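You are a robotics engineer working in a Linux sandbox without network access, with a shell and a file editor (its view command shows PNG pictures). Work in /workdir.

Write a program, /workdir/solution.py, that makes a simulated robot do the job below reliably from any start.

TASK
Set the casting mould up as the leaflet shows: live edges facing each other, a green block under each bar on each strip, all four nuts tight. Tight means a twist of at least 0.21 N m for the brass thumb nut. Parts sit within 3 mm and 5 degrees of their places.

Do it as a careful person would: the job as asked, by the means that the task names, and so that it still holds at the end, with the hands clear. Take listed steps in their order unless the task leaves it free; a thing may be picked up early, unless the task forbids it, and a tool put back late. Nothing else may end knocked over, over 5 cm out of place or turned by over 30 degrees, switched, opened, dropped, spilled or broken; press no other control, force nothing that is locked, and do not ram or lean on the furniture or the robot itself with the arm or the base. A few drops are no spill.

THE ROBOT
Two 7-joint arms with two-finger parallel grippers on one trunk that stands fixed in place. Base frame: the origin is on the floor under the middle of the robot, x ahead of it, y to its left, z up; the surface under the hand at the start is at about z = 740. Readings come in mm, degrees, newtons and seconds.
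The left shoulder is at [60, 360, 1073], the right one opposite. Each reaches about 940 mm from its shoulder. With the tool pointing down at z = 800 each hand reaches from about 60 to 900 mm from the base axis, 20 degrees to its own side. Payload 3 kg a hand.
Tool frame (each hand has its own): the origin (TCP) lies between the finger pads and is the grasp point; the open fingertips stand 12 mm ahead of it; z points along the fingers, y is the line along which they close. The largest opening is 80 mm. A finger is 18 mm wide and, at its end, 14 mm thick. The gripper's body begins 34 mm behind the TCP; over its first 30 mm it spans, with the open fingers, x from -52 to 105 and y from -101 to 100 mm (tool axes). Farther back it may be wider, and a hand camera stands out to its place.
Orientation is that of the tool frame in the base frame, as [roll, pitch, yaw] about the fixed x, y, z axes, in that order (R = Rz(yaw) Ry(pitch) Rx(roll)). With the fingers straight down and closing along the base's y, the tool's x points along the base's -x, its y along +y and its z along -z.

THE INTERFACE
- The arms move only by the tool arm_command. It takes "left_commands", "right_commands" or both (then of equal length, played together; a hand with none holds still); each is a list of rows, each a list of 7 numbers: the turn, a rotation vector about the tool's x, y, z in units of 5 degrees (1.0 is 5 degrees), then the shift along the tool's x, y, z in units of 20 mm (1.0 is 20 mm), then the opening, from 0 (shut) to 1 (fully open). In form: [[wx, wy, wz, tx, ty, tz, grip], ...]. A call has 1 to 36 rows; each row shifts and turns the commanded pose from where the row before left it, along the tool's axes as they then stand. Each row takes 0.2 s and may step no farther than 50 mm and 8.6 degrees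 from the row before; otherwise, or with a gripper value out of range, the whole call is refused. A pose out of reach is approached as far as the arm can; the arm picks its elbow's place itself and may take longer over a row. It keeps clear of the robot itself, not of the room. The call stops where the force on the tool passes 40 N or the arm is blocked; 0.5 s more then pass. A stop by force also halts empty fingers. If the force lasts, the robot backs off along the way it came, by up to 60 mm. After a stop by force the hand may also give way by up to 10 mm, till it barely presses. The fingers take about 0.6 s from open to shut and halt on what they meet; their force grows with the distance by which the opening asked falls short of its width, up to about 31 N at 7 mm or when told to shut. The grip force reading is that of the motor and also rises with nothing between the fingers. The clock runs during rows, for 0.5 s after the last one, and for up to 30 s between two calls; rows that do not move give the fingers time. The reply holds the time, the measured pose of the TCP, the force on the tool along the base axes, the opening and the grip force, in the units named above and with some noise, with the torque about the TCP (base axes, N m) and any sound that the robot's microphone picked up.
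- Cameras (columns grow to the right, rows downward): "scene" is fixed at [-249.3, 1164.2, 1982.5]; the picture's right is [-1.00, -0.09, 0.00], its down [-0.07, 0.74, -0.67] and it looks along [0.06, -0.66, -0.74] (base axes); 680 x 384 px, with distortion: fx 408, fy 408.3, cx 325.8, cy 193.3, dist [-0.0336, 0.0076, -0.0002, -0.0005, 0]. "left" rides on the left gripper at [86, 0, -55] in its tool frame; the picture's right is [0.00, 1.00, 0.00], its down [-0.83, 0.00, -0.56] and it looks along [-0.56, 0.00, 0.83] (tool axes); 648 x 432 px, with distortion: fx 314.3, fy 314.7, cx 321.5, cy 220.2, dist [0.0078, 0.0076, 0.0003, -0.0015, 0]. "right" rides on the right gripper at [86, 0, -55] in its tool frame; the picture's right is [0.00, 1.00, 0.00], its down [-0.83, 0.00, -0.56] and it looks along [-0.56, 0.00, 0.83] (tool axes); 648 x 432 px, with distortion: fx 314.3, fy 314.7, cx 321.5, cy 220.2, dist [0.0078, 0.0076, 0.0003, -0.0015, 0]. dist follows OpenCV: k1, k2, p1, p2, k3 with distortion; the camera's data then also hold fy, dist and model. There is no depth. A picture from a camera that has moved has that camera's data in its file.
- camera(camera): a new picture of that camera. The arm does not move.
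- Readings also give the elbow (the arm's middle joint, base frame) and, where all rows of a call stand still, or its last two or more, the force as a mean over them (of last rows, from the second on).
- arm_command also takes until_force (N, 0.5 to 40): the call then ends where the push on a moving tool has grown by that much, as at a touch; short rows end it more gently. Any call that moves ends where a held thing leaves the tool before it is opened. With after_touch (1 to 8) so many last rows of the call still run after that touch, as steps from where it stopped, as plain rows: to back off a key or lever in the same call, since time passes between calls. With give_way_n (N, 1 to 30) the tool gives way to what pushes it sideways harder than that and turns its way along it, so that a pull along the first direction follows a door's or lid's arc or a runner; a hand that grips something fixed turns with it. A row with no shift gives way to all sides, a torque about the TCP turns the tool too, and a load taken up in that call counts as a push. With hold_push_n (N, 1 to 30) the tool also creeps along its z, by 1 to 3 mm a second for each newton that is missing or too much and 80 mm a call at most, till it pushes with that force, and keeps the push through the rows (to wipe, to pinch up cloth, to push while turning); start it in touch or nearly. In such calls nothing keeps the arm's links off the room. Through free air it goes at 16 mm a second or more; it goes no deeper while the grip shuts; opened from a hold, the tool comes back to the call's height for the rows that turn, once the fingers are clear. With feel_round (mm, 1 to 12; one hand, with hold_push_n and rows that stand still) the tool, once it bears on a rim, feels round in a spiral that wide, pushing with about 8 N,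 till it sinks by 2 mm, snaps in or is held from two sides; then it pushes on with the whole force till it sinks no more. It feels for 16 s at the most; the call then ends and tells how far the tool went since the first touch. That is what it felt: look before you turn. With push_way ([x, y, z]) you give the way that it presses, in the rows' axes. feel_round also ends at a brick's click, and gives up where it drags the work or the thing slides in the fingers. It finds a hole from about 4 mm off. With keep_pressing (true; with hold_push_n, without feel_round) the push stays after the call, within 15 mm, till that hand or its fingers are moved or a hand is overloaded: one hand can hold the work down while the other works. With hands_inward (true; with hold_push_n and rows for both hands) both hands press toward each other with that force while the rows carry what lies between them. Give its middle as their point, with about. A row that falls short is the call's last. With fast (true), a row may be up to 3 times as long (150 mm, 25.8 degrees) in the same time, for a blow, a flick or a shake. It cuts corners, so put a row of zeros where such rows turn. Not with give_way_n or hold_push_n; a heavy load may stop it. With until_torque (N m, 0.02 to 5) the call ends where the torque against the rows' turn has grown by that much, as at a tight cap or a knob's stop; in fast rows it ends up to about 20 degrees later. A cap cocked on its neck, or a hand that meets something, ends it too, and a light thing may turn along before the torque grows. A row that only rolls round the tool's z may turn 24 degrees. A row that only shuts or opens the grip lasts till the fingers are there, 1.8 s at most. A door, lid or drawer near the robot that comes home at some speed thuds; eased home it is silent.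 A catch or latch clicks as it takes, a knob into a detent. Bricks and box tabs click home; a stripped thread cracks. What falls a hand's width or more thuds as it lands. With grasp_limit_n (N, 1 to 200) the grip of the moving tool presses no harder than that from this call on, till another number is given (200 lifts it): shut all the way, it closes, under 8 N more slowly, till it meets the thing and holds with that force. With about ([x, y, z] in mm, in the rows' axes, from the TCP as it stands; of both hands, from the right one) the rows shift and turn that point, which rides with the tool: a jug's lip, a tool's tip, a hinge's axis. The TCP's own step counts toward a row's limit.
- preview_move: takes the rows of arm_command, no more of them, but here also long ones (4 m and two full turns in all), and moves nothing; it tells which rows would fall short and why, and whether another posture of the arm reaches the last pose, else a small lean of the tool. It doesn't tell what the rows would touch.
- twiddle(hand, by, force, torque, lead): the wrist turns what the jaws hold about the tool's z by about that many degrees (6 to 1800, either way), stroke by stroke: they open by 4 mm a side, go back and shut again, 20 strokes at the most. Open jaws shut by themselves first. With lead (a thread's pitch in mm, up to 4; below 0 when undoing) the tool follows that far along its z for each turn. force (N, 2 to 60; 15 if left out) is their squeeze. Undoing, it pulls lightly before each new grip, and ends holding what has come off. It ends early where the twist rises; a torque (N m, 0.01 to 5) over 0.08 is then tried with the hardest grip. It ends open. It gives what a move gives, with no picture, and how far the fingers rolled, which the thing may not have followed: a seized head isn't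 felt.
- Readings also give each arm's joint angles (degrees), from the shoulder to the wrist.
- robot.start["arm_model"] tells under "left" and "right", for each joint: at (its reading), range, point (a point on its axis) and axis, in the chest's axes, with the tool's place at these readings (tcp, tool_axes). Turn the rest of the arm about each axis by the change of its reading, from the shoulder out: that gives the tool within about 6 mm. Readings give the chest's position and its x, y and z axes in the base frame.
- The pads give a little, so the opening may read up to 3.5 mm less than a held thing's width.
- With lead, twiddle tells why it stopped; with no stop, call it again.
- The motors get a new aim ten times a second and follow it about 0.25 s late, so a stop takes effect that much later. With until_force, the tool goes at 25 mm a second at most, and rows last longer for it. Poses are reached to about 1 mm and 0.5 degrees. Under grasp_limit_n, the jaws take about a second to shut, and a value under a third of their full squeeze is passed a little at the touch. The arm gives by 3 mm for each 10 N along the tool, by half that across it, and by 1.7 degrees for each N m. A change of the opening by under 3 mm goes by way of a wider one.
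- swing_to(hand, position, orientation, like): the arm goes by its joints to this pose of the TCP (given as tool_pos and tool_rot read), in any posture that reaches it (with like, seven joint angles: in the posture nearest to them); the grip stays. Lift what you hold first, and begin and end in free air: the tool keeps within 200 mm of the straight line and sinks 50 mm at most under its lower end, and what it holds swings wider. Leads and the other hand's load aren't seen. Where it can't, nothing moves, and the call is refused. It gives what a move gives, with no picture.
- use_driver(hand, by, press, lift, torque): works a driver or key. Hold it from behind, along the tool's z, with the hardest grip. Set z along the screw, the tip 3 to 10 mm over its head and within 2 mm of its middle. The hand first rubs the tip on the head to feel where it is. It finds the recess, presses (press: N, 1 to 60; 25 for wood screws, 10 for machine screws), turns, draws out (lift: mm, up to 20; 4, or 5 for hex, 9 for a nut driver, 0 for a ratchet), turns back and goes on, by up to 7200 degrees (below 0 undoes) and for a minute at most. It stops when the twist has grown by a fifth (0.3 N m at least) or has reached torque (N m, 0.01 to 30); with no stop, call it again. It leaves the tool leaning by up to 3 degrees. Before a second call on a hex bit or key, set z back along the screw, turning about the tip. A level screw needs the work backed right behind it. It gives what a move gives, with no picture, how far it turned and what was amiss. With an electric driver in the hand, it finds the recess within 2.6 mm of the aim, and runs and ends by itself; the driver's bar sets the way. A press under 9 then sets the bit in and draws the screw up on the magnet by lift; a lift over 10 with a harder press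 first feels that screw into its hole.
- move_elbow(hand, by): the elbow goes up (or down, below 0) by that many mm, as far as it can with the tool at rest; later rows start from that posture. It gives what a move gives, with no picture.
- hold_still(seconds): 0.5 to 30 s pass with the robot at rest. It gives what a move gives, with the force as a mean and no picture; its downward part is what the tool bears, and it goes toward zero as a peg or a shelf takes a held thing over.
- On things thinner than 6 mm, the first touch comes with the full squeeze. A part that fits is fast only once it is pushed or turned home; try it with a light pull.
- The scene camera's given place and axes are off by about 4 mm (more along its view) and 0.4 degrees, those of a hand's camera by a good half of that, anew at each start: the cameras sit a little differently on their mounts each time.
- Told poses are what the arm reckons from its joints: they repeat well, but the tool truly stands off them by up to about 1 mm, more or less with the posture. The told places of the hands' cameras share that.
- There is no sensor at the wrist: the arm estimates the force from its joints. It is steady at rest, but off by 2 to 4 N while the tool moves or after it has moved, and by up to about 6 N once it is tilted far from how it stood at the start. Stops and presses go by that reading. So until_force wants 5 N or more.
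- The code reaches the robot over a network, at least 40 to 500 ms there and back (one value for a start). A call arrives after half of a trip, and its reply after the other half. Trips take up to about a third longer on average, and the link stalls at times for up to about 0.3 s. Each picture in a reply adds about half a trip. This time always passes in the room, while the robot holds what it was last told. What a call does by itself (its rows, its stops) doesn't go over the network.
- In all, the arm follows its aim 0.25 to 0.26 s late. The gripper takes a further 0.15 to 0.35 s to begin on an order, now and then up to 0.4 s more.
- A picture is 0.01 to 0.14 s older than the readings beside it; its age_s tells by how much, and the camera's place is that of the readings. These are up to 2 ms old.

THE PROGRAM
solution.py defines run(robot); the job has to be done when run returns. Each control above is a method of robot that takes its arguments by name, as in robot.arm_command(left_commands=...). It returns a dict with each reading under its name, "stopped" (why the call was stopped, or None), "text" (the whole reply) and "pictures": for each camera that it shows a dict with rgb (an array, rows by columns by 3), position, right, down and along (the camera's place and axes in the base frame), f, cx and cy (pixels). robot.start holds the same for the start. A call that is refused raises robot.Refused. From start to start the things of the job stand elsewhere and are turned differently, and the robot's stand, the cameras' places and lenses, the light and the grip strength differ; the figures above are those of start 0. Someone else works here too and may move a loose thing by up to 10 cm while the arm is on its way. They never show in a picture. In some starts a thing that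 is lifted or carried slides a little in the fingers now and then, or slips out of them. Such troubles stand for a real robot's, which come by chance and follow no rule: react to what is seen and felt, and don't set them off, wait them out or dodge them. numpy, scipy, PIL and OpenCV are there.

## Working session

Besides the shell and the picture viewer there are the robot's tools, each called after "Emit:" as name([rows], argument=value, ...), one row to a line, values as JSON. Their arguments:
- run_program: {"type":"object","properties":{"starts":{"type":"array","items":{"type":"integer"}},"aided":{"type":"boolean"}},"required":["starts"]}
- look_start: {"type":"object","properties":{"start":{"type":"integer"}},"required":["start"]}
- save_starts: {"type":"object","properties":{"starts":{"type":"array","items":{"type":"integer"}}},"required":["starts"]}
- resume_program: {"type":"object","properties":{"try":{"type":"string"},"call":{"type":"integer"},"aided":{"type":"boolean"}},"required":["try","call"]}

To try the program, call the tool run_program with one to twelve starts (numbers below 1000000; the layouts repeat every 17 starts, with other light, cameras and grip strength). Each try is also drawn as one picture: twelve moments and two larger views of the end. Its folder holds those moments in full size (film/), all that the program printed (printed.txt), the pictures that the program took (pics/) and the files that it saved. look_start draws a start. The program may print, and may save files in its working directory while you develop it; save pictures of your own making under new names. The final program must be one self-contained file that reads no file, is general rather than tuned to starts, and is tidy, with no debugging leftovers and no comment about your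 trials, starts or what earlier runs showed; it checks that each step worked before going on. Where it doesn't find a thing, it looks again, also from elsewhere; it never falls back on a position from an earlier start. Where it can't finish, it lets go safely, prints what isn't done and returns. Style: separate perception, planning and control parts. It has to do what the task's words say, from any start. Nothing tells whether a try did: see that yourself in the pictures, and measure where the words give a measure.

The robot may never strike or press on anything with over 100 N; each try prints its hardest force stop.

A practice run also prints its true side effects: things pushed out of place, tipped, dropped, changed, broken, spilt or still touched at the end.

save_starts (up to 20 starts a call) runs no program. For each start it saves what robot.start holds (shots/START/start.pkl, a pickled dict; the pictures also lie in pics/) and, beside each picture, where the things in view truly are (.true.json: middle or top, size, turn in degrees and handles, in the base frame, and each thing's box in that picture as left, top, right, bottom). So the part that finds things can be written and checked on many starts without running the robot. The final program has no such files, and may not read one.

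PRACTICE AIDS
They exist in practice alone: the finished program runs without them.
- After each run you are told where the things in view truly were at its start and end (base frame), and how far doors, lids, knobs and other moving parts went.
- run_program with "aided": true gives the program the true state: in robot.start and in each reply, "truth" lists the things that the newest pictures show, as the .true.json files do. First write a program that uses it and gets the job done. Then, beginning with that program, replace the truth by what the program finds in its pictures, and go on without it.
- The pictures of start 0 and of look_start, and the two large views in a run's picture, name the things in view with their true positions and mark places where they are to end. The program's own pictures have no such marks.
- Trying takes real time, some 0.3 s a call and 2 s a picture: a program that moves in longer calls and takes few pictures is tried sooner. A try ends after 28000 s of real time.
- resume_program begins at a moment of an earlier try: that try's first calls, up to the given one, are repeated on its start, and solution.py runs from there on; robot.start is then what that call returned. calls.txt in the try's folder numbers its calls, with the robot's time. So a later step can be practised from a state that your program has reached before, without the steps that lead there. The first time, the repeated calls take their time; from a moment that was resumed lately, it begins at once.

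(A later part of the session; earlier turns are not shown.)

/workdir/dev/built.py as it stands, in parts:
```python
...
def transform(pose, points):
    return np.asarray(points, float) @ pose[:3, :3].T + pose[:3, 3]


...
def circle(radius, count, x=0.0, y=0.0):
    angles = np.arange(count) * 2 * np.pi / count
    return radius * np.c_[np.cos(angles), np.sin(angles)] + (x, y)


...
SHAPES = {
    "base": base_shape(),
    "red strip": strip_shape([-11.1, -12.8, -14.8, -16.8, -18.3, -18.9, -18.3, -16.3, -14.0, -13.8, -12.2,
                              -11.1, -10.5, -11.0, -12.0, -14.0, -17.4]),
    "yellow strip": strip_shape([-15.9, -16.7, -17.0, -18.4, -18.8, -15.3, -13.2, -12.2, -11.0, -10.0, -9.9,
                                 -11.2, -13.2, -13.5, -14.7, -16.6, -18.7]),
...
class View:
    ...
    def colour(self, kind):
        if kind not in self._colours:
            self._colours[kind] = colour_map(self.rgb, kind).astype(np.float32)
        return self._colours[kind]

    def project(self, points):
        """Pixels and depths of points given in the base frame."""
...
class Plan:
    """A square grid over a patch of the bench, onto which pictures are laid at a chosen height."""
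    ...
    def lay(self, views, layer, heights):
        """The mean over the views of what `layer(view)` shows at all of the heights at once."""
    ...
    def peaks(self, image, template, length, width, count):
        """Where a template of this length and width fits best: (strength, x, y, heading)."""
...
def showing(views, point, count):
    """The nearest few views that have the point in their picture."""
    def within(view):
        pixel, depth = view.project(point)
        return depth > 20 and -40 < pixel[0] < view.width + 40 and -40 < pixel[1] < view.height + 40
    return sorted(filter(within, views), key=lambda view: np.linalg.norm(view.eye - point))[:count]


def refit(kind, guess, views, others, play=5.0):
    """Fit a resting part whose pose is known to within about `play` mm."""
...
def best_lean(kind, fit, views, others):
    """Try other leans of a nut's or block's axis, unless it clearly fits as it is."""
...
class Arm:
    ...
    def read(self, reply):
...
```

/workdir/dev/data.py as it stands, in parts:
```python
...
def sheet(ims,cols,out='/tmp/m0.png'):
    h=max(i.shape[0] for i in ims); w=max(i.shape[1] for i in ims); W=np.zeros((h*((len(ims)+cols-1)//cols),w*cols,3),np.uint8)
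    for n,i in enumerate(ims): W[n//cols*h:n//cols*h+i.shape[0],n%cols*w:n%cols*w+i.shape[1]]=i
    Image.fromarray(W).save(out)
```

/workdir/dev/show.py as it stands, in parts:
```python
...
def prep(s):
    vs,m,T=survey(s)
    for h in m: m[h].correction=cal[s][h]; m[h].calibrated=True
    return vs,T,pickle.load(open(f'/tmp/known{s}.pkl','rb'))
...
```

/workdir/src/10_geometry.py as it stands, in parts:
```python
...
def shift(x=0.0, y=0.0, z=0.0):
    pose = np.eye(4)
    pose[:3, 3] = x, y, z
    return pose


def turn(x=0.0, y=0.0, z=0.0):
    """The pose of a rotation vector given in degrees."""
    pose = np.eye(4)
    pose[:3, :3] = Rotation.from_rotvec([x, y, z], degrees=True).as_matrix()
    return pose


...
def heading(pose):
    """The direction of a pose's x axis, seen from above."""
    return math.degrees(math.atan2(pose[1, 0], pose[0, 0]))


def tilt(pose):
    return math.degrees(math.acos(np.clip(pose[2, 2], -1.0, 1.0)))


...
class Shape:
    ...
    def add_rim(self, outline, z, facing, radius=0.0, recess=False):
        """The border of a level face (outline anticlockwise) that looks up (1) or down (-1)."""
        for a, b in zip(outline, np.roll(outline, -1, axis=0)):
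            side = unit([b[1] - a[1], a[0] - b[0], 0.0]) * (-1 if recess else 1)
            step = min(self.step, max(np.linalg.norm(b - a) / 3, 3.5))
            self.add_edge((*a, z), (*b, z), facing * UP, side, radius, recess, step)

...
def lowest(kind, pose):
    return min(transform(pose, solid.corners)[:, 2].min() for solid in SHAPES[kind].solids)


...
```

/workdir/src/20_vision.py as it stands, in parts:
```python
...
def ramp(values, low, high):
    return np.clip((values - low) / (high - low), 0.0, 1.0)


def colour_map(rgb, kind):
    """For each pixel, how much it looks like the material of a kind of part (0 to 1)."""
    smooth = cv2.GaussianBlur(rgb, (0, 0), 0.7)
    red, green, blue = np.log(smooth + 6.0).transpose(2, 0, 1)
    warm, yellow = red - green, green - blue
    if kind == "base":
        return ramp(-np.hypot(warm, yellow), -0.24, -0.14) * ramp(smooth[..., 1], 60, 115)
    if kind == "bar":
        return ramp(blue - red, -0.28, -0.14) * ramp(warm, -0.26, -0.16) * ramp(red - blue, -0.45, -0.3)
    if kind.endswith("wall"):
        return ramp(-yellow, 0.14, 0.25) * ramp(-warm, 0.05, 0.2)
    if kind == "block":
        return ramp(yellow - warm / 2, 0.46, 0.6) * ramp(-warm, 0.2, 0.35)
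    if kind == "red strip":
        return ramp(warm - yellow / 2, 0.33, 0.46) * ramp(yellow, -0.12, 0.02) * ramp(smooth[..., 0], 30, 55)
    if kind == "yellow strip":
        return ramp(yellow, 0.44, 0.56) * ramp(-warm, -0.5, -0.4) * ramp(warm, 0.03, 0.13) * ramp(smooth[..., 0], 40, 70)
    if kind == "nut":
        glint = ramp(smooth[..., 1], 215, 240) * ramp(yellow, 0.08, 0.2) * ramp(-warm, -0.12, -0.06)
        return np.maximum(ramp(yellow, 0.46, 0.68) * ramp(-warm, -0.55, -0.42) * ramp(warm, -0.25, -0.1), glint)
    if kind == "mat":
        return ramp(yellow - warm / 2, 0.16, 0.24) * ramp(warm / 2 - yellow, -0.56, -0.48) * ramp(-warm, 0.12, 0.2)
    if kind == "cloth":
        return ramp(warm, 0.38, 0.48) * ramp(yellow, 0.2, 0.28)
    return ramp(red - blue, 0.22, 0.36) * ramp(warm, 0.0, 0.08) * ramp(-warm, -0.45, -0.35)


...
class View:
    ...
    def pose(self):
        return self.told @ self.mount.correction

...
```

```bash
cd /workdir; cat dev/exp0.py dev/tdet.py dev/data.py dev/show.py dev/dbg.py dev/build.sh
```

```text
np.set_printoptions(precision=2,suppress=True,linewidth=200)
DOWN=np.diag([-1.,1,-1,1])
def tool(p,yaw=0,lean=0): return shift(*p)@turn(z=yaw)@turn(y=lean)@DOWN
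NOM=shift(85.7,0,-54.2); NOM[:3,:3]=np.array([[0,1,0],[-0.8265,0,-0.5629],[-0.5629,0,0.8265]]).T
def viewpose(target,yaw,lean,d):
    T=tool((0,0,0),yaw,lean); C=T@NOM
    T[:3,3]=np.array(target)-C[:3,2]*d-C[:3,3]; return T
def rep(a,tag,target=None):
    t=a.aim if target is None else target
    print(tag,'err',(a.pose[:3,3]-t[:3,3]),rotation_vector(a.pose@inverse(t)),'F',a.force,'T',a.torque,'w',a.width,a.stopped)
SH={'left':np.array([60.,360,1073]),'right':np.array([60.,-360,1073])}
def polar(side,P,c=None):
    d=P[:2,3]-SH[side][:2]; th=math.degrees(math.atan2(d[1],d[0]))
    Q=turn(z=-th)@P@DOWN; U=upright(Q); c=c if c is not None else -45 if side=='left' else 45
    return np.r_[np.hypot(*d),th,P[2,3],wrap(heading(U)-c)+c,rotation_vector(Q@inverse(U))[:2]]
def unpolar(side,c):
    return shift(*SH[side][:2],0)@turn(z=c[1])@shift(c[0],0,c[2])@turn(c[4],c[5],0)@turn(z=c[3])@DOWN
def go(a,T,**kw):
    c0,c1=polar(a.side,a.aim,a.joints[6]),polar(a.side,T)
    n=int(max(distance(a.aim,T)/42,abs(c1[3]+c1[1]-c0[3]-c0[1])/7.5,np.abs(c1[4:]-c0[4:]).max()/6))+1
    ok=a.move(*[unpolar(a.side,c0+(c1-c0)*i/n) for i in range(1,n+1)],**kw)
    if distance(a.pose,T)>5: print('NOT THERE',a.side,T[:3,3],a.pose[:3,3],a.stopped,a.joints)
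    return ok
def short(t): return ' | '.join(l for l in t.split('\n') if not l.startswith(('left_','right_','chest','left joints','right joints')))
def calibrate(L,B,yaws):
    vs=[]
    for yaw in yaws:
        go(L,viewpose(B[:3,3],yaw,8,270),rest=2); vs.append(L.look())
    f=fit_shape('base',B,vs,(5,5,.6,.05,.05,3),8,mount=L.mount); L.mount.calibrated=True; B=f.pose
    print('base',B[:3,3],heading(B),f.support,pose_error(np.eye(4),L.mount.correction)); return B
import sys,pickle,time
from data import *
cal=pickle.load(open('/workdir/dev/cal.pkl','rb'))
COUNT={'long wall':2,'short wall':2,'red strip':1,'yellow strip':1,'bar':2,'block':4,'nut':4}
def one(s):
    vs,m,T=survey(s); sv=vs[:8]; out=[]
    t=time.time()
    plan=Plan((180,-660),(1020,860),5.0)
    b=search('base',sv,plan,[],2,levels=(TABLE_Z,))
    tb=[P for k,P,_ in T if k=='base'][0]
    out.append(f'== {s} base '+' '.join(f'{distance(f.pose,tb):.1f}/{f.score:.2f}' for f in b)+f' t={time.time()-t:.1f}')
    for h in m: m[h].correction=cal[s][h]; m[h].calibrated=True
    known=[('base',b[0].pose)]
    plan=Plan((180,-660),(1020,860),3.0)
    for k,n in COUNT.items():
        t=time.time()
        fs=search(k,sv,plan,known,n+EXTRA)
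        line=f'  {k:12s} t={time.time()-t:.1f} '
        for i,f in enumerate(fs):
            c=[(distance(f.pose,P),wrap(heading(f.pose)-heading(P),360 if k in('long wall','red strip','yellow strip') else 180),tl) for kk,P,tl in T if kk==k]
            d,a,tl=min(c) if c else (999,0,0)
            line+=('|| ' if i==n else '| ')+(f'{f.score:.2f} d{d:.1f} '+(f'a{a:.0f} ' if k not in ROUND else '') if d<30 else f'{f.score:.2f} @{f.pose[:3,3].round()} ')+(f't{tilt(f.pose):.0f}/{tl} ' if max(tl*(d<30),tilt(f.pose))>4 else '')
        if len(fs)<n: line+=' MISSING'
        known+=[(k,f.pose) for f in fs[:n]]
        out.append(line)
    pickle.dump(known,open(f'/tmp/known{s}.pkl','wb'))
    return '\n'.join(out)
EXTRA=1
if __name__=='__main__':
    from multiprocessing import Pool
    ss=[int(a) for a in sys.argv[1:]] or sorted(SURV)
    with Pool(2) as p:
        for o in p.imap(one,ss): print(o,flush=True)
import sys,glob,json,os; sys.path.insert(0,'/workdir/dev')
os.environ['OMP_NUM_THREADS']='1'; os.environ['OPENBLAS_NUM_THREADS']='1'
from built import *
from vt import load
from PIL import Image
np.set_printoptions(precision=2,suppress=True,linewidth=160)
KN={'brass thumb nut':'nut','hold-down bar':'bar','long mould wall':'long wall','short mould wall':'short wall','mould base':'base','pressure block':'block','red live-edge strip':'red strip','yellow live-edge strip':'yellow strip'}
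NOM=shift(85.7,0,-54.2); NOM[:3,:3]=np.array([[0,1,0],[-0.8265,0,-0.5629],[-0.5629,0,0.8265]]).T
SURV={int(d.split('start')[1]):d for d in glob.glob('/workdir/runs/00[89]_start*')}
def getview(f,mounts,opening=80):
    p=load(f); h=f.split('_')[-1][:-4]; v=View(p,None,opening,mounts[h]); v.tool=v.told@inverse(NOM); v.hand=h; v.file=f; return v
def survey(s):
    d=SURV[s]; mounts={'left':Mount(),'right':Mount()}
    vs=[getview(f,mounts) for f in sorted(glob.glob(d+'/pics/*.png')) if 'scene' not in f and '/000' not in f]
    T=[]
    for t in json.load(open(d+'/truth.json')):
        if t['name'] in KN:
            P=shift(*t['centre'])@turn(z=t['yaw']); k=KN[t['name']]
            if k=='base': P[2,3]=758
            T.append((k,P,t['tilt']))
    return vs,mounts,T
def overlay(v,things,scale=2,crop=None,clear=False):
    im=v.pixels.copy()
    if clear: im[v.clear<0.5]=im[v.clear<0.5]//2+np.array([100,0,0],np.uint8)
    im=cv2.resize(im,None,fx=scale,fy=scale,interpolation=cv2.INTER_CUBIC)
    for k,P in things:
        pts=visible_edges(k,P,v,[])[0]
        if len(pts):
            for u in v.project(transform(P,pts))[0]: cv2.circle(im,(int((u[0]+.5)*scale),int((u[1]+.5)*scale)),1,(255,0,255),-1)
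    if crop is not None:
        u=v.project(crop[0])[0]*scale; h=int(crop[1]*scale); im=cv2.getRectSubPix(im,(2*h,2*h),(float(u[0]),float(u[1])))
    return im
def sheet(ims,cols,out='/tmp/m0.png'):
    h=max(i.shape[0] for i in ims); w=max(i.shape[1] for i in ims); W=np.zeros((h*((len(ims)+cols-1)//cols),w*cols,3),np.uint8)
    for n,i in enumerate(ims): W[n//cols*h:n//cols*h+i.shape[0],n%cols*w:n%cols*w+i.shape[1]]=i
    Image.fromarray(W).save(out)
import sys,pickle
from data import *
cal=pickle.load(open('/workdir/dev/cal.pkl','rb'))
def prep(s):
    vs,m,T=survey(s)
    for h in m: m[h].correction=cal[s][h]; m[h].calibrated=True
    return vs,T,pickle.load(open(f'/tmp/known{s}.pkl','rb'))
if __name__=='__main__':
    ims=[]
    for a in sys.argv[1:]:
        s,k,half=a.split(':'); vs,T,known=prep(int(s)); half=int(half)
        ts=[P for kk,P,_ in T if kk==k]; ks=[P for kk,P in known if kk==k]
        P=max(ts,key=lambda P:min(distance(P,Q) for Q in ks))
        print(a,P[:3,3],heading(P),[Q[:3,3].round() for Q in ks])
        for v in (showing(vs[:8],P[:3,3],3)*3)[:3]:
            ims.append(cv2.resize(overlay(v,[(k,Q) for Q in ks],3,(P[:3,3],half)),(480,480)))
    sheet(ims,3)
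from show import *
from scipy.optimize import minimize
ims=[]
def plane(x,y,a,u,w,lean=60):
    P=shift(x,y,740)@turn(z=a)@turn(y=-lean)
    return transform(P,np.dstack([*np.meshgrid(w,u,indexing='ij'),np.zeros((len(w),len(u)))]))
for s in (1,6,12,7,2,9):
    vs,T,known=prep(s); B=known[0][1]
    u=np.arange(-280,281,1.5); w=np.arange(-20,340,1.5)
    def rect(p,u,w):
        X=plane(p[0],B[1,3],p[1],u,w,p[2]); o=[]
        for v in vs:
            px=v.project(X)[0]; o.append((v.sample(v.rgb,px),v.sample(v.clear,px)>0.99))
        return o
    def cost(p):
        o=rect(p,np.arange(-170,171,3.),np.arange(10,200,3.)); S=0;W=0
        for im,m in o:
            g=np.log(im[...,1]+20); m=m.astype(np.float32); hp=(g-cv2.GaussianBlur(g*m,(0,0),4)/(cv2.GaussianBlur(m,(0,0),4)+1e-6))*m
            S=S+hp; W=W+hp**2
        return -((S**2-W).sum()/W.sum())
    c=min(((cost((x,a,60)),x,a) for x in B[0,3]+np.arange(100,260,4) for a in range(-14,15,2)))
    r=minimize(cost,(c[1],c[2],60),method='Nelder-Mead',options=dict(xatol=.1,fatol=1e-3,initial_simplex=np.array([c[1],c[2],60])+np.vstack([np.zeros(3),np.eye(3)*2]))); print(s,B[:3,3],r.x,r.fun)
    o=rect(r.x,u,w); ims.append((sum(im*m[...,None] for im,m in o)/(sum(m for im,m in o)[...,None]+1e-6))[::-1,::-1].astype(np.uint8))
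sheet([cv2.resize(i,None,fx=1.5,fy=1.5) for i in ims],3)
#!/bin/bash
cd /workdir; cat src/[0-9]*.py > dev/built.py; cat dev/built.py "$@" > solution.py; python3 -m py_compile solution.py
```

View /workdir/start0/pics/000_scene.png

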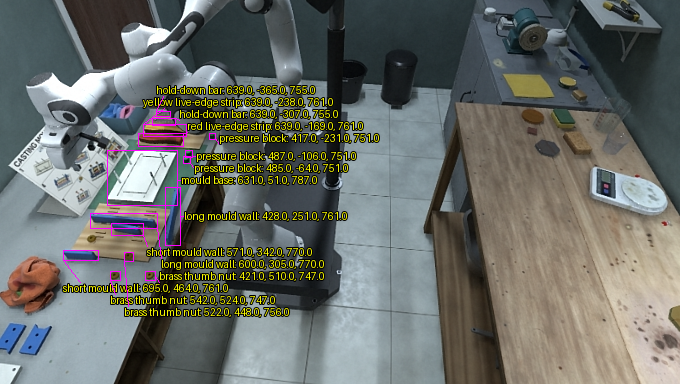

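```bash
cd /workdir; ls runs/009_start1 runs/009_start1/pics; python3 dev/mont.py /tmp/m0.png 3 0.8 $(ls runs/009_start1/pics/*.png | grep -v scene | grep -v /000 | head -9); cat dev/mont.py
```

```text
runs/009_start1:
calls.txt
film
film.png
pics
printed.txt
solution.py
truth.json

runs/009_start1/pics:
000_left.json
000_left.png
000_right.json
000_right.png
000_scene.json
000_scene.png
002_left.json
002_left.png
003_right.json
003_right.png
005_left.json
005_left.png
007_right.json
007_right.png
009_left.json
009_left.png
010_right.json
010_right.png
013_left.json
013_left.png
014_right.json
014_right.png
017_left.json
017_left.png
020_left.json
020_left.png
023_left.json
023_left.png
028_right.json
028_right.png
030_right.json
030_right.png
033_right.json
033_right.png
import sys
from PIL import Image
# usage: mont.py out cols scale files...
out,cols,sc=sys.argv[1],int(sys.argv[2]),float(sys.argv[3]); f=sys.argv[4:]
ims=[Image.open(x).convert('RGB') for x in f]
w=int(max(i.width for i in ims)*sc);h=int(max(i.height for i in ims)*sc)
W=Image.new('RGB',(w*cols,h*((len(f)+cols-1)//cols)))
for i,im in enumerate(ims): W.paste(im.resize((int(im.width*sc),int(im.height*sc)),Image.LANCZOS),((i%cols)*w,(i//cols)*h))
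W.save(out)
```

View /tmp/m0.png

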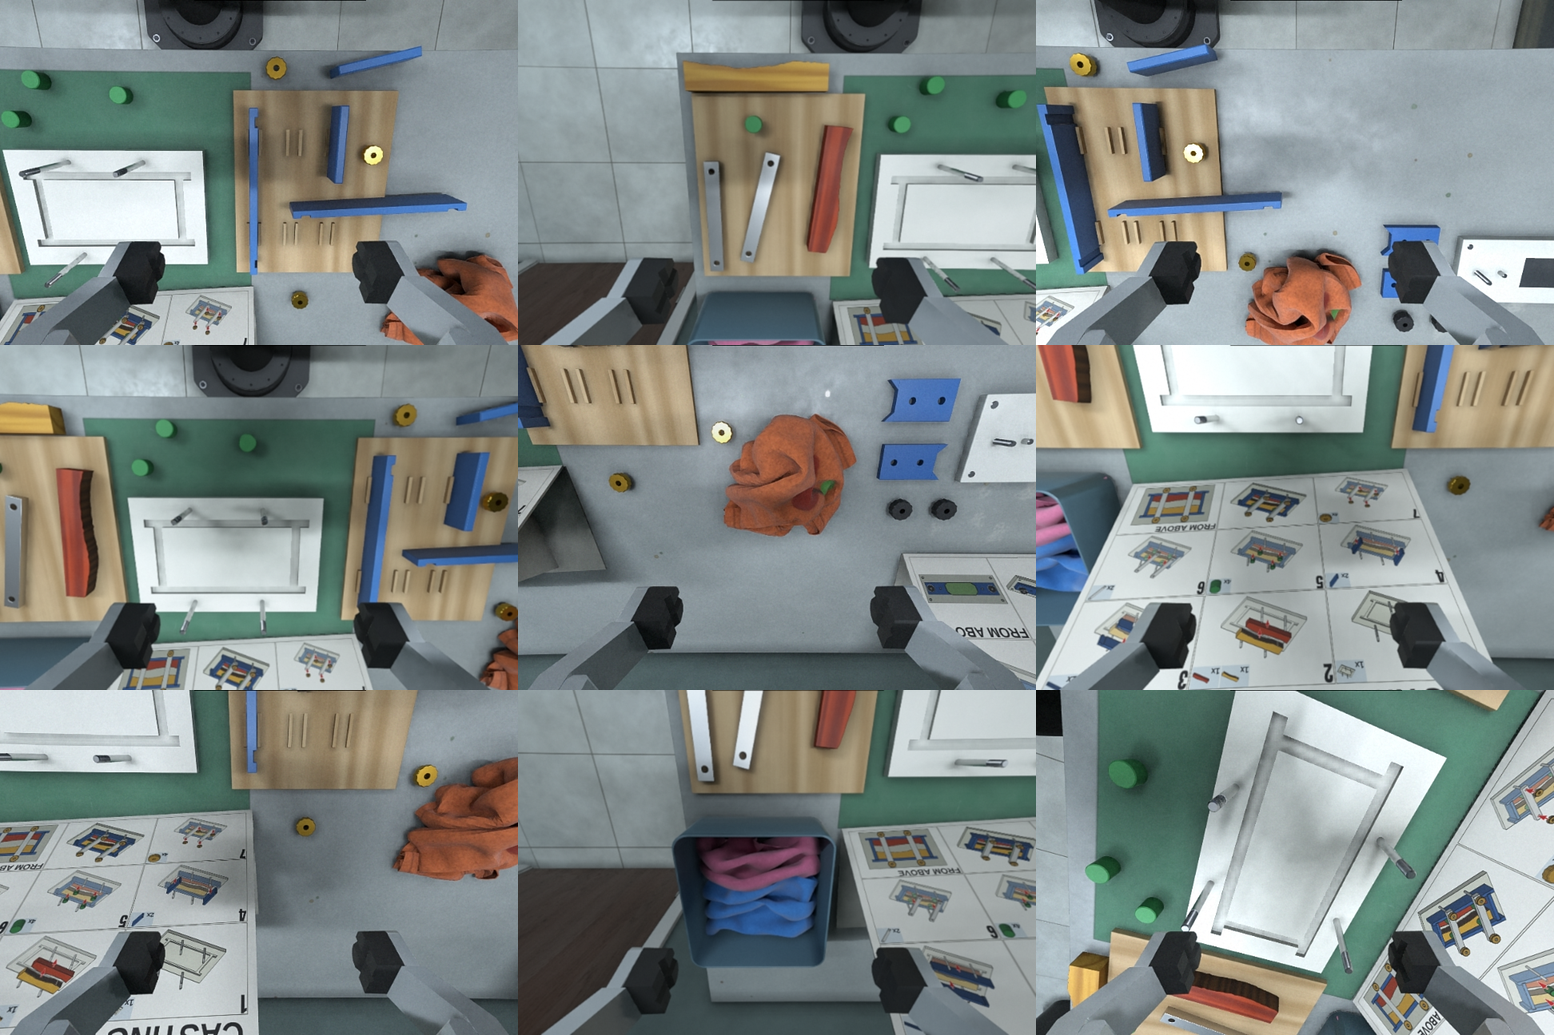

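```bash
cd /workdir; cat > dev/plans.py <<'EOF'
import sys,pickle
from show import *
ims=[]
for s in [int(a) for a in sys.argv[1:]]:
    vs,T,known=prep(s)
    plan=Plan((180,-660),(1060,860),2.0)
    im=plan.lay(vs[:8],lambda v:v.rgb,[749]).astype(np.uint8).copy()
    for k,P in known:
        c=(transform(P,SHAPES[k].solids[0].corners)[:,:2]-plan.low)/2
        cv2.polylines(im,[cv2.convexHull(np.round(c).astype(np.int32))],True,(255,0,255),1)
    im=np.ascontiguousarray(im.transpose(1,0,2)[::-1,::-1]); cv2.putText(im,str(s),(10,30),0,1,(255,255,0),2)
    for y in (360,-360): cv2.circle(im,(int((860-y)/2),int((1060-60)/2)),120,(255,0,0),1); cv2.circle(im,(int((860-y)/2),int((1060-60)/2)),390,(255,0,0),1)
    ims.append(im)
sheet(ims,2)
EOF
ls /tmp/known*.pkl | wc -l; cd dev; python3 plans.py 1 2 3 4 5 6 7 8; cp /tmp/m0.png /tmp/m1.png;  python3 plans.py 9 10 11 12 13 14 15 16
```

```text
16
```

View /tmp/m1.png

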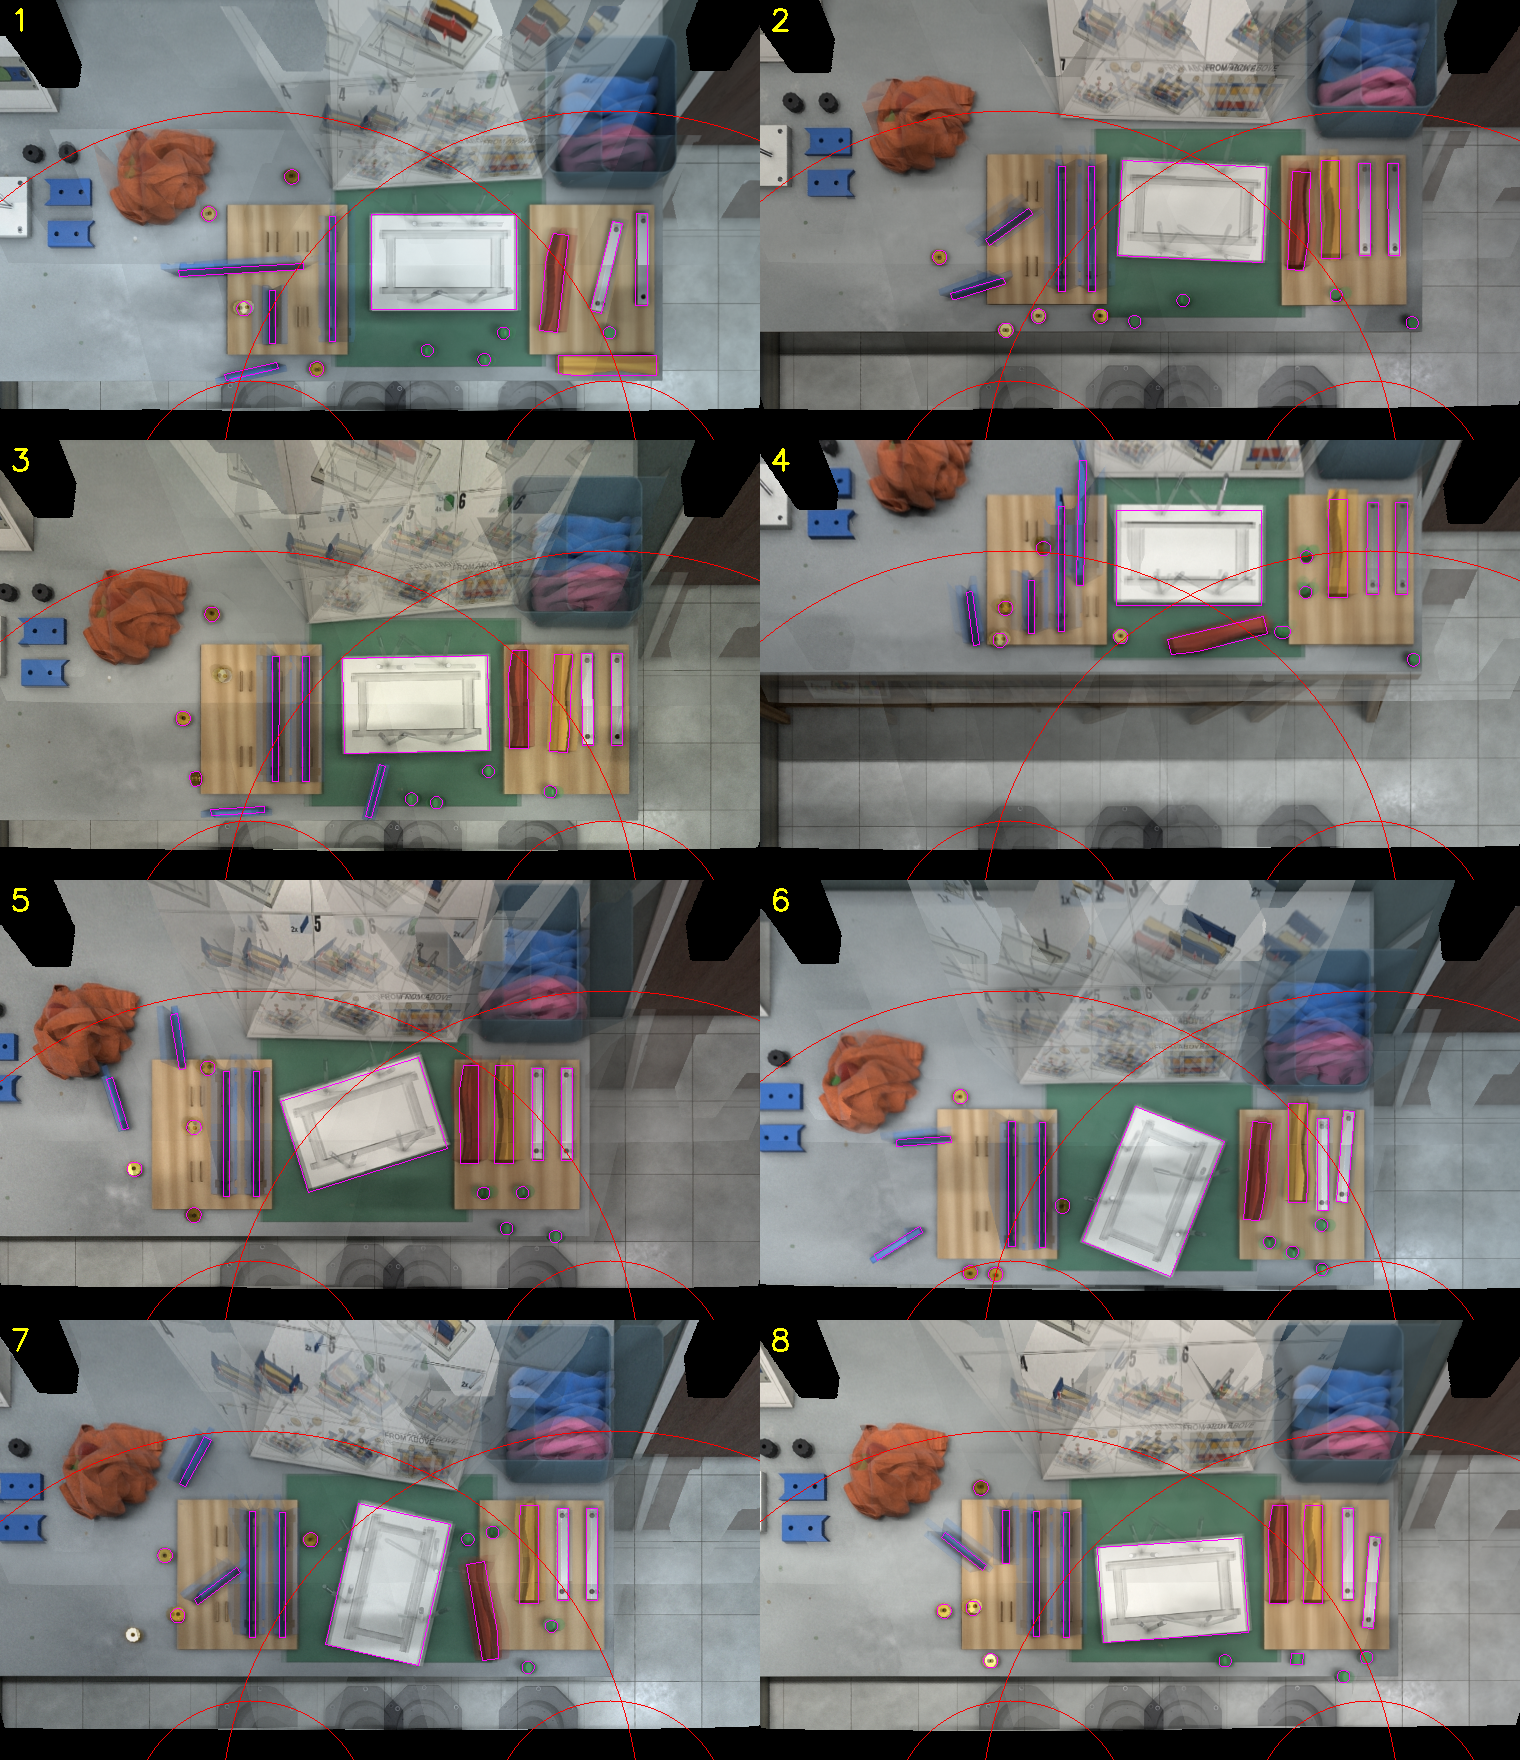

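View /tmp/m0.png

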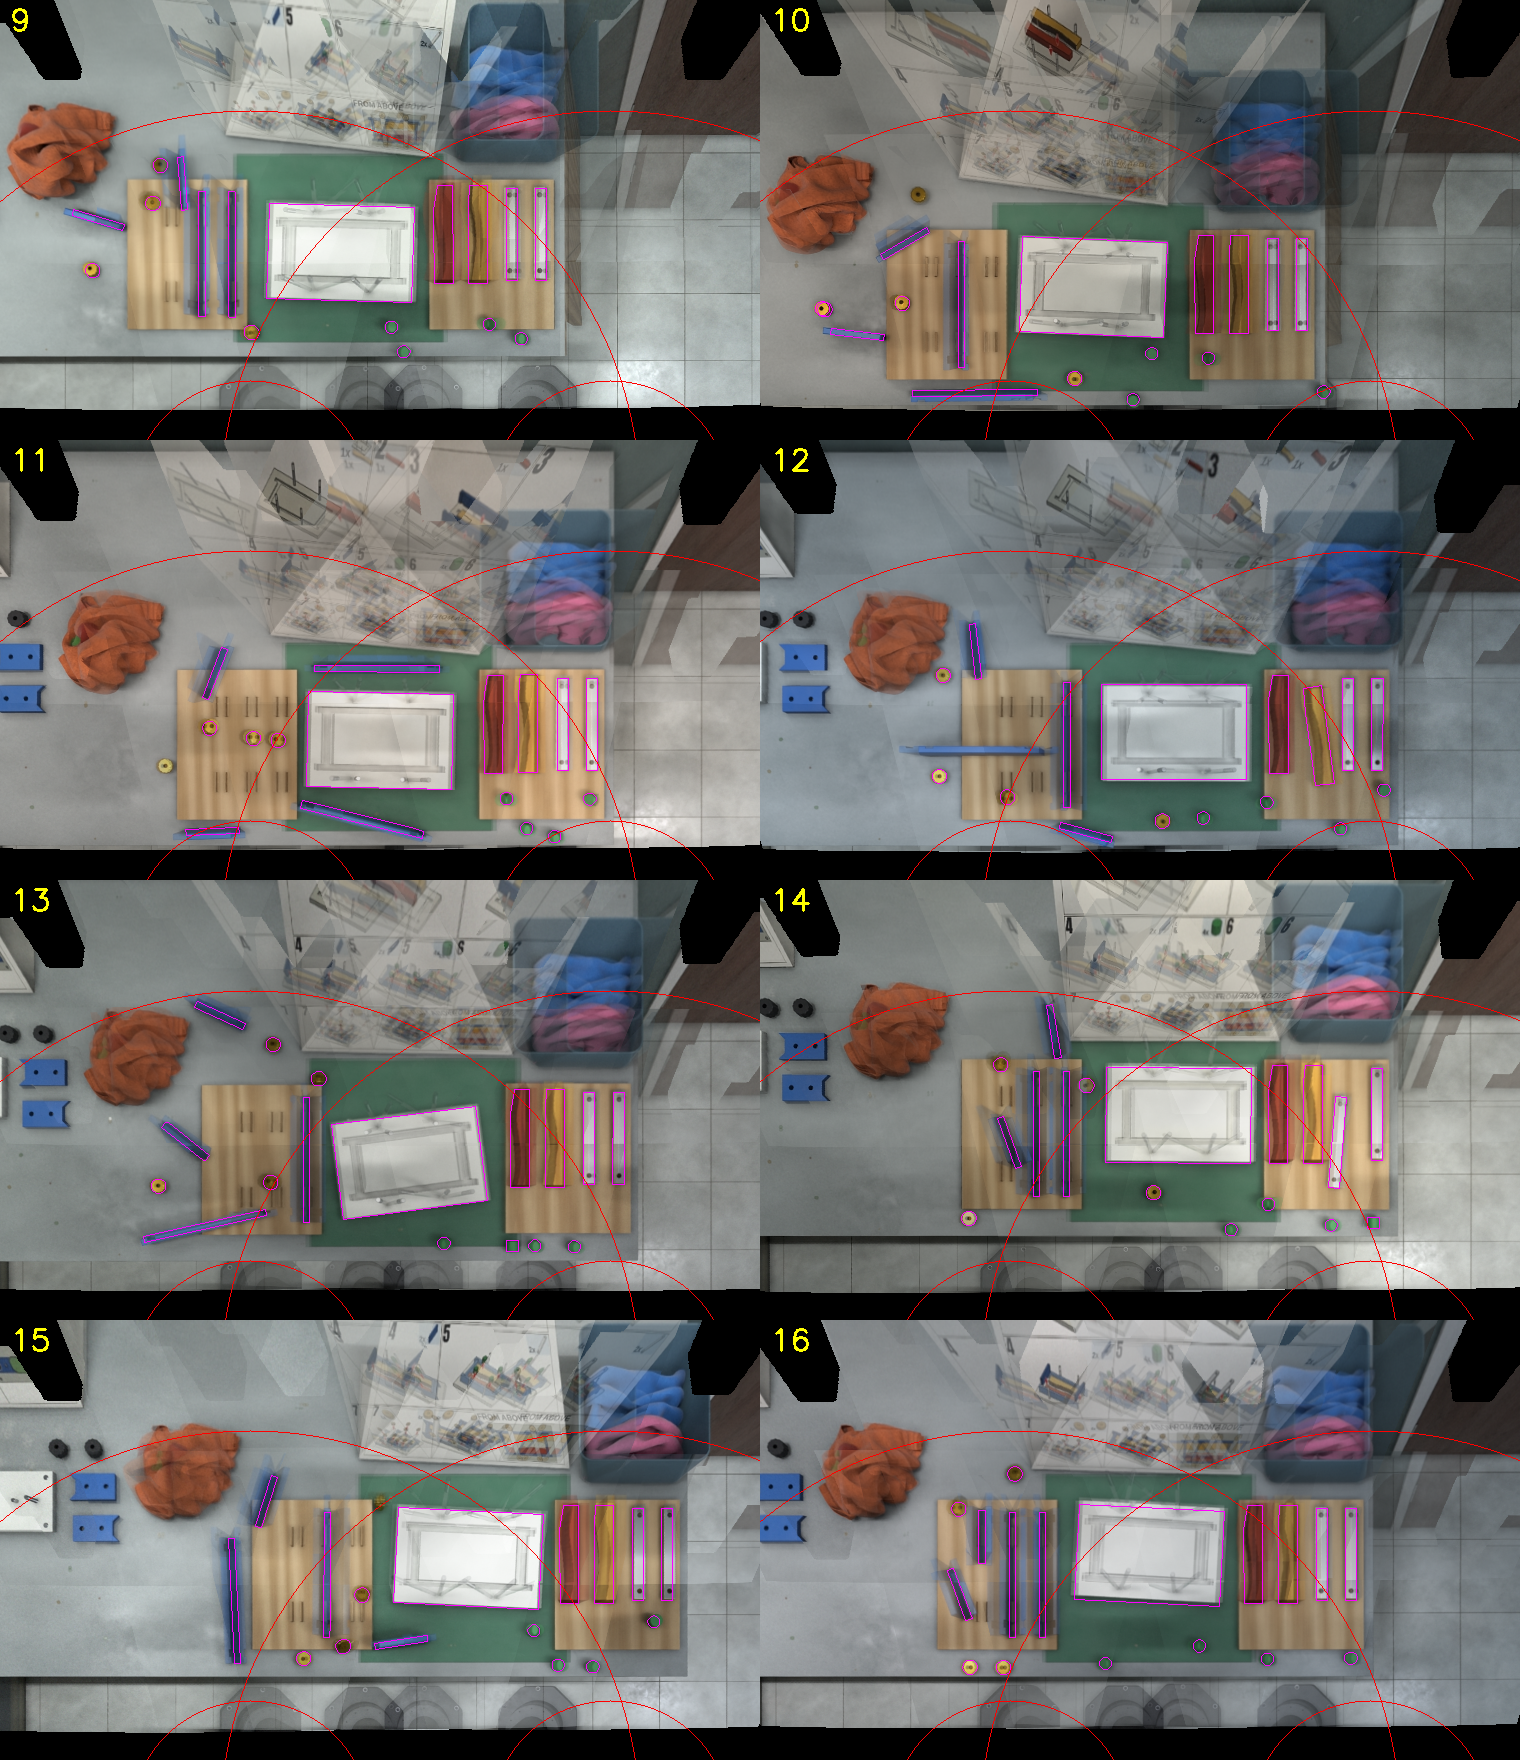

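```bash
cd /workdir/dev; cat > t1.py <<'EOF'
from show import *
ims=[]
for s,p in ((3,(593,416,757)),(7,(430,594,748)),(11,(408,530,748)),(10,(670,543,748)),(15,(695,101,755))):
    vs,T,known=prep(s)
    P=min((P for k,P,_ in T if k=='nut'),key=lambda P:np.linalg.norm(P[:3,3]-p)); 
    q=P[:3,3] if np.linalg.norm(P[:3,3]-p)<30 else np.array(p,float)
    print(s,q)
    for v in (showing(vs[:8],q,3)*3)[:3]:
        u=v.project(q)[0]; c=lambda im:cv2.resize(cv2.getRectSubPix(im,(50,50),(float(u[0]),float(u[1]))),(200,200),interpolation=cv2.INTER_NEAREST)
        ims+=[c(v.pixels),c(np.dstack([(v.colour('nut')*255).astype(np.uint8)]*3))]
        print('  ',cv2.getRectSubPix(v.pixels,(1,1),(float(u[0]+6),float(u[1]))).ravel())
sheet(ims,6)
EOF
python3 t1.py
```

```text
3 [587. 411. 756.]
   [255 253 245]
   [83 49  6]
   [111  86  25]
7 [428. 591. 747.]
   [220 212 192]
   [102  79  26]
   [220 212 192]
11 [407. 528. 747.]
   [225 225 169]
   [17 10  0]
   [225 225 169]
10 [669. 541. 747.]
   [153 117  44]
   [85 65 18]
   [18  7  0]
15 [692. 101. 753.]
   [148 128  63]
   [45 43 16]
   [63 57 27]
```

View /tmp/m0.png

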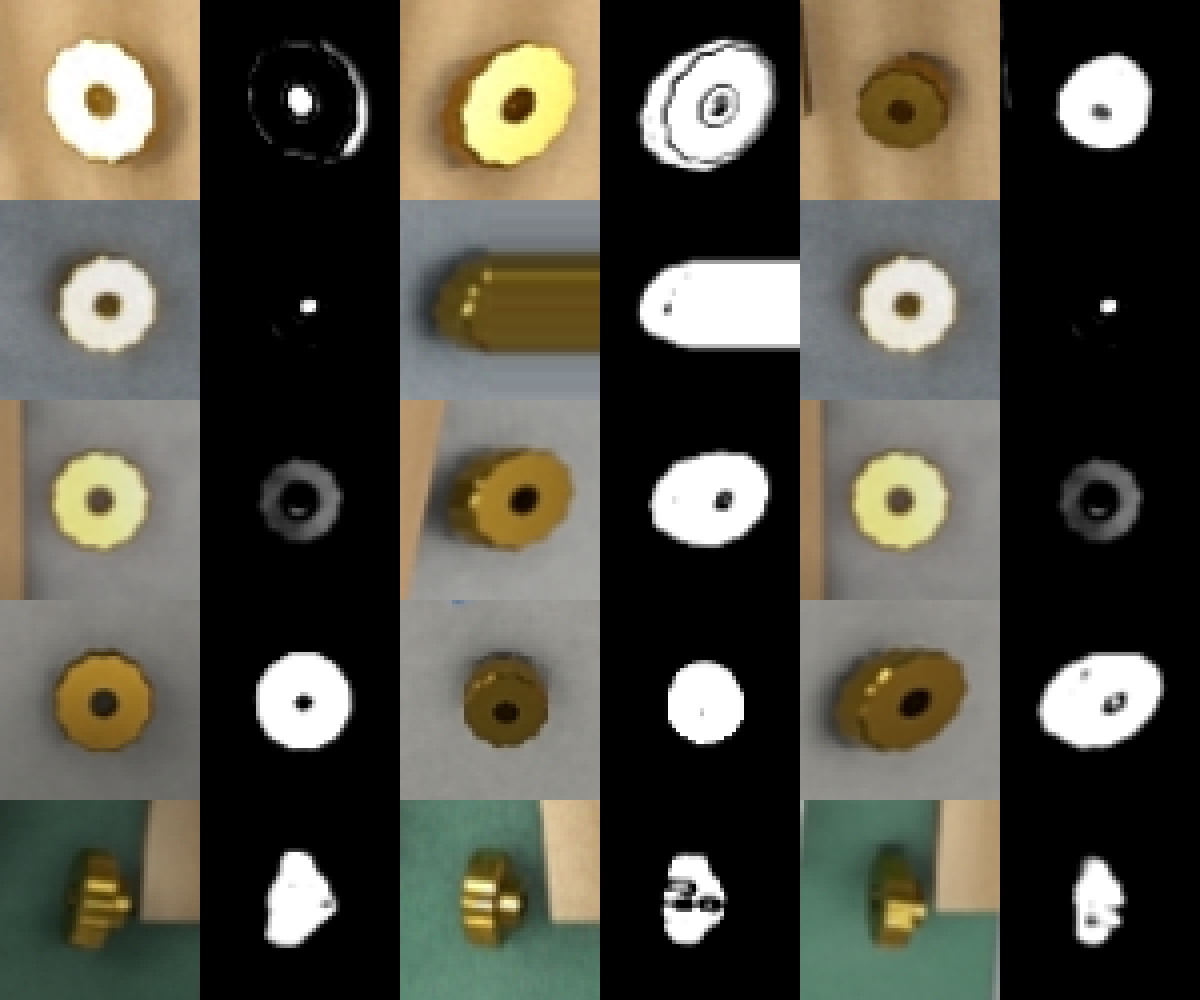

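```bash
cd /workdir; python3 - <<'EOF'
import re
p='src/20_vision.py'; s=open(p).read()
s=s.replace('''def colour_map(rgb, kind):''','''def glints(rgb, metal):
    """The small, very bright patches that border on the metal's own colour."""
    bright = (rgb[..., :2].min(axis=2) > 205).astype(np.uint8)
    count, labels, stats, _ = cv2.connectedComponentsWithStats(bright)
    beside = np.bincount(labels.ravel(), cv2.dilate(metal, np.ones((7, 7), np.uint8)).ravel(), count)
    keep = (stats[:, 2:4].max(axis=1) < 150) & (beside > 0.05 * stats[:, 4])
    keep[0] = False
    return cv2.morphologyEx(np.maximum(metal, keep[labels]), cv2.MORPH_CLOSE, np.ones((3, 3), np.uint8))


def colour_map(rgb, kind):''')
s=s.replace('''        glint = ramp(smooth[..., 1], 215, 240) * ramp(yellow, 0.08, 0.2) * ramp(-warm, -0.12, -0.06)
        return np.maximum(ramp(yellow, 0.46, 0.68) * ramp(-warm, -0.55, -0.42) * ramp(warm, -0.25, -0.1), glint)
''','''        return glints(rgb, ramp(yellow, 0.46, 0.68) * ramp(-warm, -0.55, -0.42) * ramp(warm, -0.25, -0.1))
''')
open(p,'w').write(s)
p='src/10_geometry.py'; s=open(p).read()
s=s.replace("step = min(self.step, max(np.linalg.norm(b - a) / 3, 3.5))","step = min(self.step, max(np.linalg.norm(b - a) / 3, 1.3 if len(outline) == 12 and not recess else 3.5))")
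open(p,'w').write(s)
EOF
git init -q 2>/dev/null; dev/build.sh; cd dev; python3 t1.py >/dev/null; cat > t2.py <<'EOF'
from show import *
vs,T,known=prep(12); plan=Plan((180,-660),(1020,860),3.0)
k='long wall'
print([(P[:3,3],heading(P),t) for kk,P,t in T if kk==k])
for level in (740,749):
    im=plan.lay(vs[:8],lambda v:v.colour(k),[level+12.6,level+41])
    for st,x,y,a in plan.peaks(im,patch_template,250,12,4):
        for t in (0,180):
            P=shift(x,y,level+21)@turn(z=a+t); f=refit(k,P,showing(vs[:8],P[:3,3],5),known[:1],8)
            print(level,round(st,2),x,y,a+t,f.pose[:3,3],round(heading(f.pose),1),round(tilt(f.pose),1),round(f.support,2),round(f.score,2),lowest(k,f.pose))
vs,T,known=prep(15);k='nut'
for level in (740,749):
    im=plan.lay(vs[:8],lambda v:v.colour(k),[level+4.5,level+14])
    for st,x,y,a in plan.peaks(im,patch_template,24.6,24.6,8):
        P=shift(x,y,level+7.5); near=showing(vs[:8],P[:3,3],5); f=refit(k,P,near,known[:9],5); g=best_lean(k,f,near,known[:9])
        print(level,round(st,2),x,y,f.pose[:3,3],round(tilt(f.pose),1),round(f.support,2),round(f.score,2),'->',g.pose[:3,3],round(tilt(g.pose)),round(g.score,2),lowest(k,g.pose))
EOF
python3 t2.py
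```

```text
[(array([450., 245., 770.]), -180.0, 0), (array([434., 414., 770.]), 89.99999999999999, 0)]
740 0.64 450.0 246.0 0.0 [449.67 245.33 769.55] -0.0 1.1 0.45 0.45 748.1117672767452
740 0.64 450.0 246.0 180.0 [449.58 245.32 769.57] -180.0 1.1 0.65 0.65 748.2589768554553
740 0.56 438.0 417.0 90.0 [438.18 422.54 760.71] 89.9 7.8 0.62 0.58 738.3058283882527
740 0.56 438.0 417.0 270.0 [438.82 426.27 756.56] -90.1 7.8 0.57 0.54 733.0933760157342
740 0.41 771.0 -408.0 0.0 [ 764.89 -410.17  759.7 ] 0.3 0.2 0.18 0.1 738.2050511324387
740 0.41 771.0 -408.0 180.0 [ 774.18 -410.59  757.21] -179.8 0.4 0.14 0.08 735.289823763363
740 0.39 786.0 -300.0 111.0 [ 786.63 -300.8   762.06] 111.0 3.4 0.18 0.07 733.6204789169352
740 0.39 786.0 -300.0 291.0 [ 785.09 -301.94  766.82] -69.4 0.3 0.21 0.09 745.2974305527177
749 0.72 447.0 243.0 0.0 [449.66 245.34 769.56] -0.0 1.2 0.44 0.44 748.1255491131485
749 0.72 447.0 243.0 180.0 [449.57 245.32 769.57] -180.0 1.1 0.65 0.65 748.2755806366682
749 0.58 435.0 414.0 90.0 [433.44 414.4  769.84] 89.8 0.8 0.58 0.55 748.7143480586486
749 0.58 435.0 414.0 270.0 [434.26 414.37 769.68] -89.8 1.6 0.46 0.45 748.3899437479118
749 0.42 768.0 -405.0 0.0 [ 768.54 -408.12  769.52] 0.2 0.4 0.2 0.1 748.3596929306585
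749 0.42 768.0 -405.0 180.0 [ 771.73 -408.13  768.23] 179.9 1.2 0.19 0.1 744.6461511022899
749 0.4 777.0 -303.0 114.0 [ 775.42 -302.33  771.02] 115.0 1.6 0.15 0.05 746.5126371996998
749 0.4 777.0 -303.0 294.0 [ 776.63 -304.74  772.34] -65.4 1.4 0.2 0.07 748.5031737824976
740 0.73 381.0 252.0 [381.68 251.4  747.85] 1.6 0.94 0.94 -> [381.68 251.4  747.85] 2 0.94 740.1386972999072
740 0.7 510.0 135.0 [509.78 135.2  753.71] 7.3 0.75 0.75 -> [508.33 135.25 757.71] 9 0.95 749.1434909002162
740 0.62 408.0 174.0 [406.36 173.13 752.59] 7.1 0.62 0.59 -> [407.52 173.03 759.24] 39 0.89 748.3928285246977
740 0.47 693.0 99.0 [690.64  94.46 752.9 ] 16.8 0.49 0.39 -> [692.06  99.58 752.35] 85 0.85 738.1075622639811
740 0.46 507.0 -354.0 [ 507.  -354.   747.5] 0.0 0.0 0.0 -> [ 507.  -354.   747.5] 0 0.0 740.0
740 0.43 636.0 -351.0 [ 636.  -351.   747.5] 0.0 0.0 0.0 -> [ 636.  -351.   747.5] 0 0.0 740.0
740 0.42 675.0 -351.0 [ 675.  -351.   747.5] 0.0 0.0 0.0 -> [ 675.  -351.   747.5] 0 0.0 740.0
740 0.42 609.0 -354.0 [ 609.  -354.   747.5] 0.0 0.0 0.0 -> [ 609.  -354.   747.5] 0 0.0 740.0
749 0.76 507.0 135.0 [508.27 135.14 758.  ] 7.8 0.95 0.95 -> [508.27 135.14 758.  ] 8 0.95 749.5151073255092
749 0.69 405.0 174.0 [406.52 173.3  756.75] 4.3 0.73 0.73 -> [407.57 172.93 759.74] 40 0.93 748.7468918565302
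749 0.65 381.0 252.0 [381.62 251.52 747.96] 1.0 0.91 0.91 -> [381.62 251.52 747.96] 1 0.91 740.3248377883993
749 0.56 672.0 -351.0 [ 672.  -351.   756.5] 0.0 0.0 0.0 -> [ 672.  -351.   756.5] 0 0.0 749.0
749 0.55 504.0 -351.0 [ 502.33 -352.99  758.55] 5.1 0.65 0.11 -> [ 500.49 -352.26  757.49] 27 0.17 747.2882569935769
749 0.48 624.0 -351.0 [ 624.  -351.   756.5] 0.0 0.0 0.0 -> [ 624.  -351.   756.5] 0 0.0 749.0
749 0.48 651.0 -351.0 [ 651.  -351.   756.5] 0.0 0.0 0.0 -> [ 651.  -351.   756.5] 0 0.0 749.0
749 0.48 603.0 -354.0 [ 603.  -354.   756.5] 0.0 0.0 0.0 -> [ 603.  -354.   756.5] 0 0.0 749.0
```

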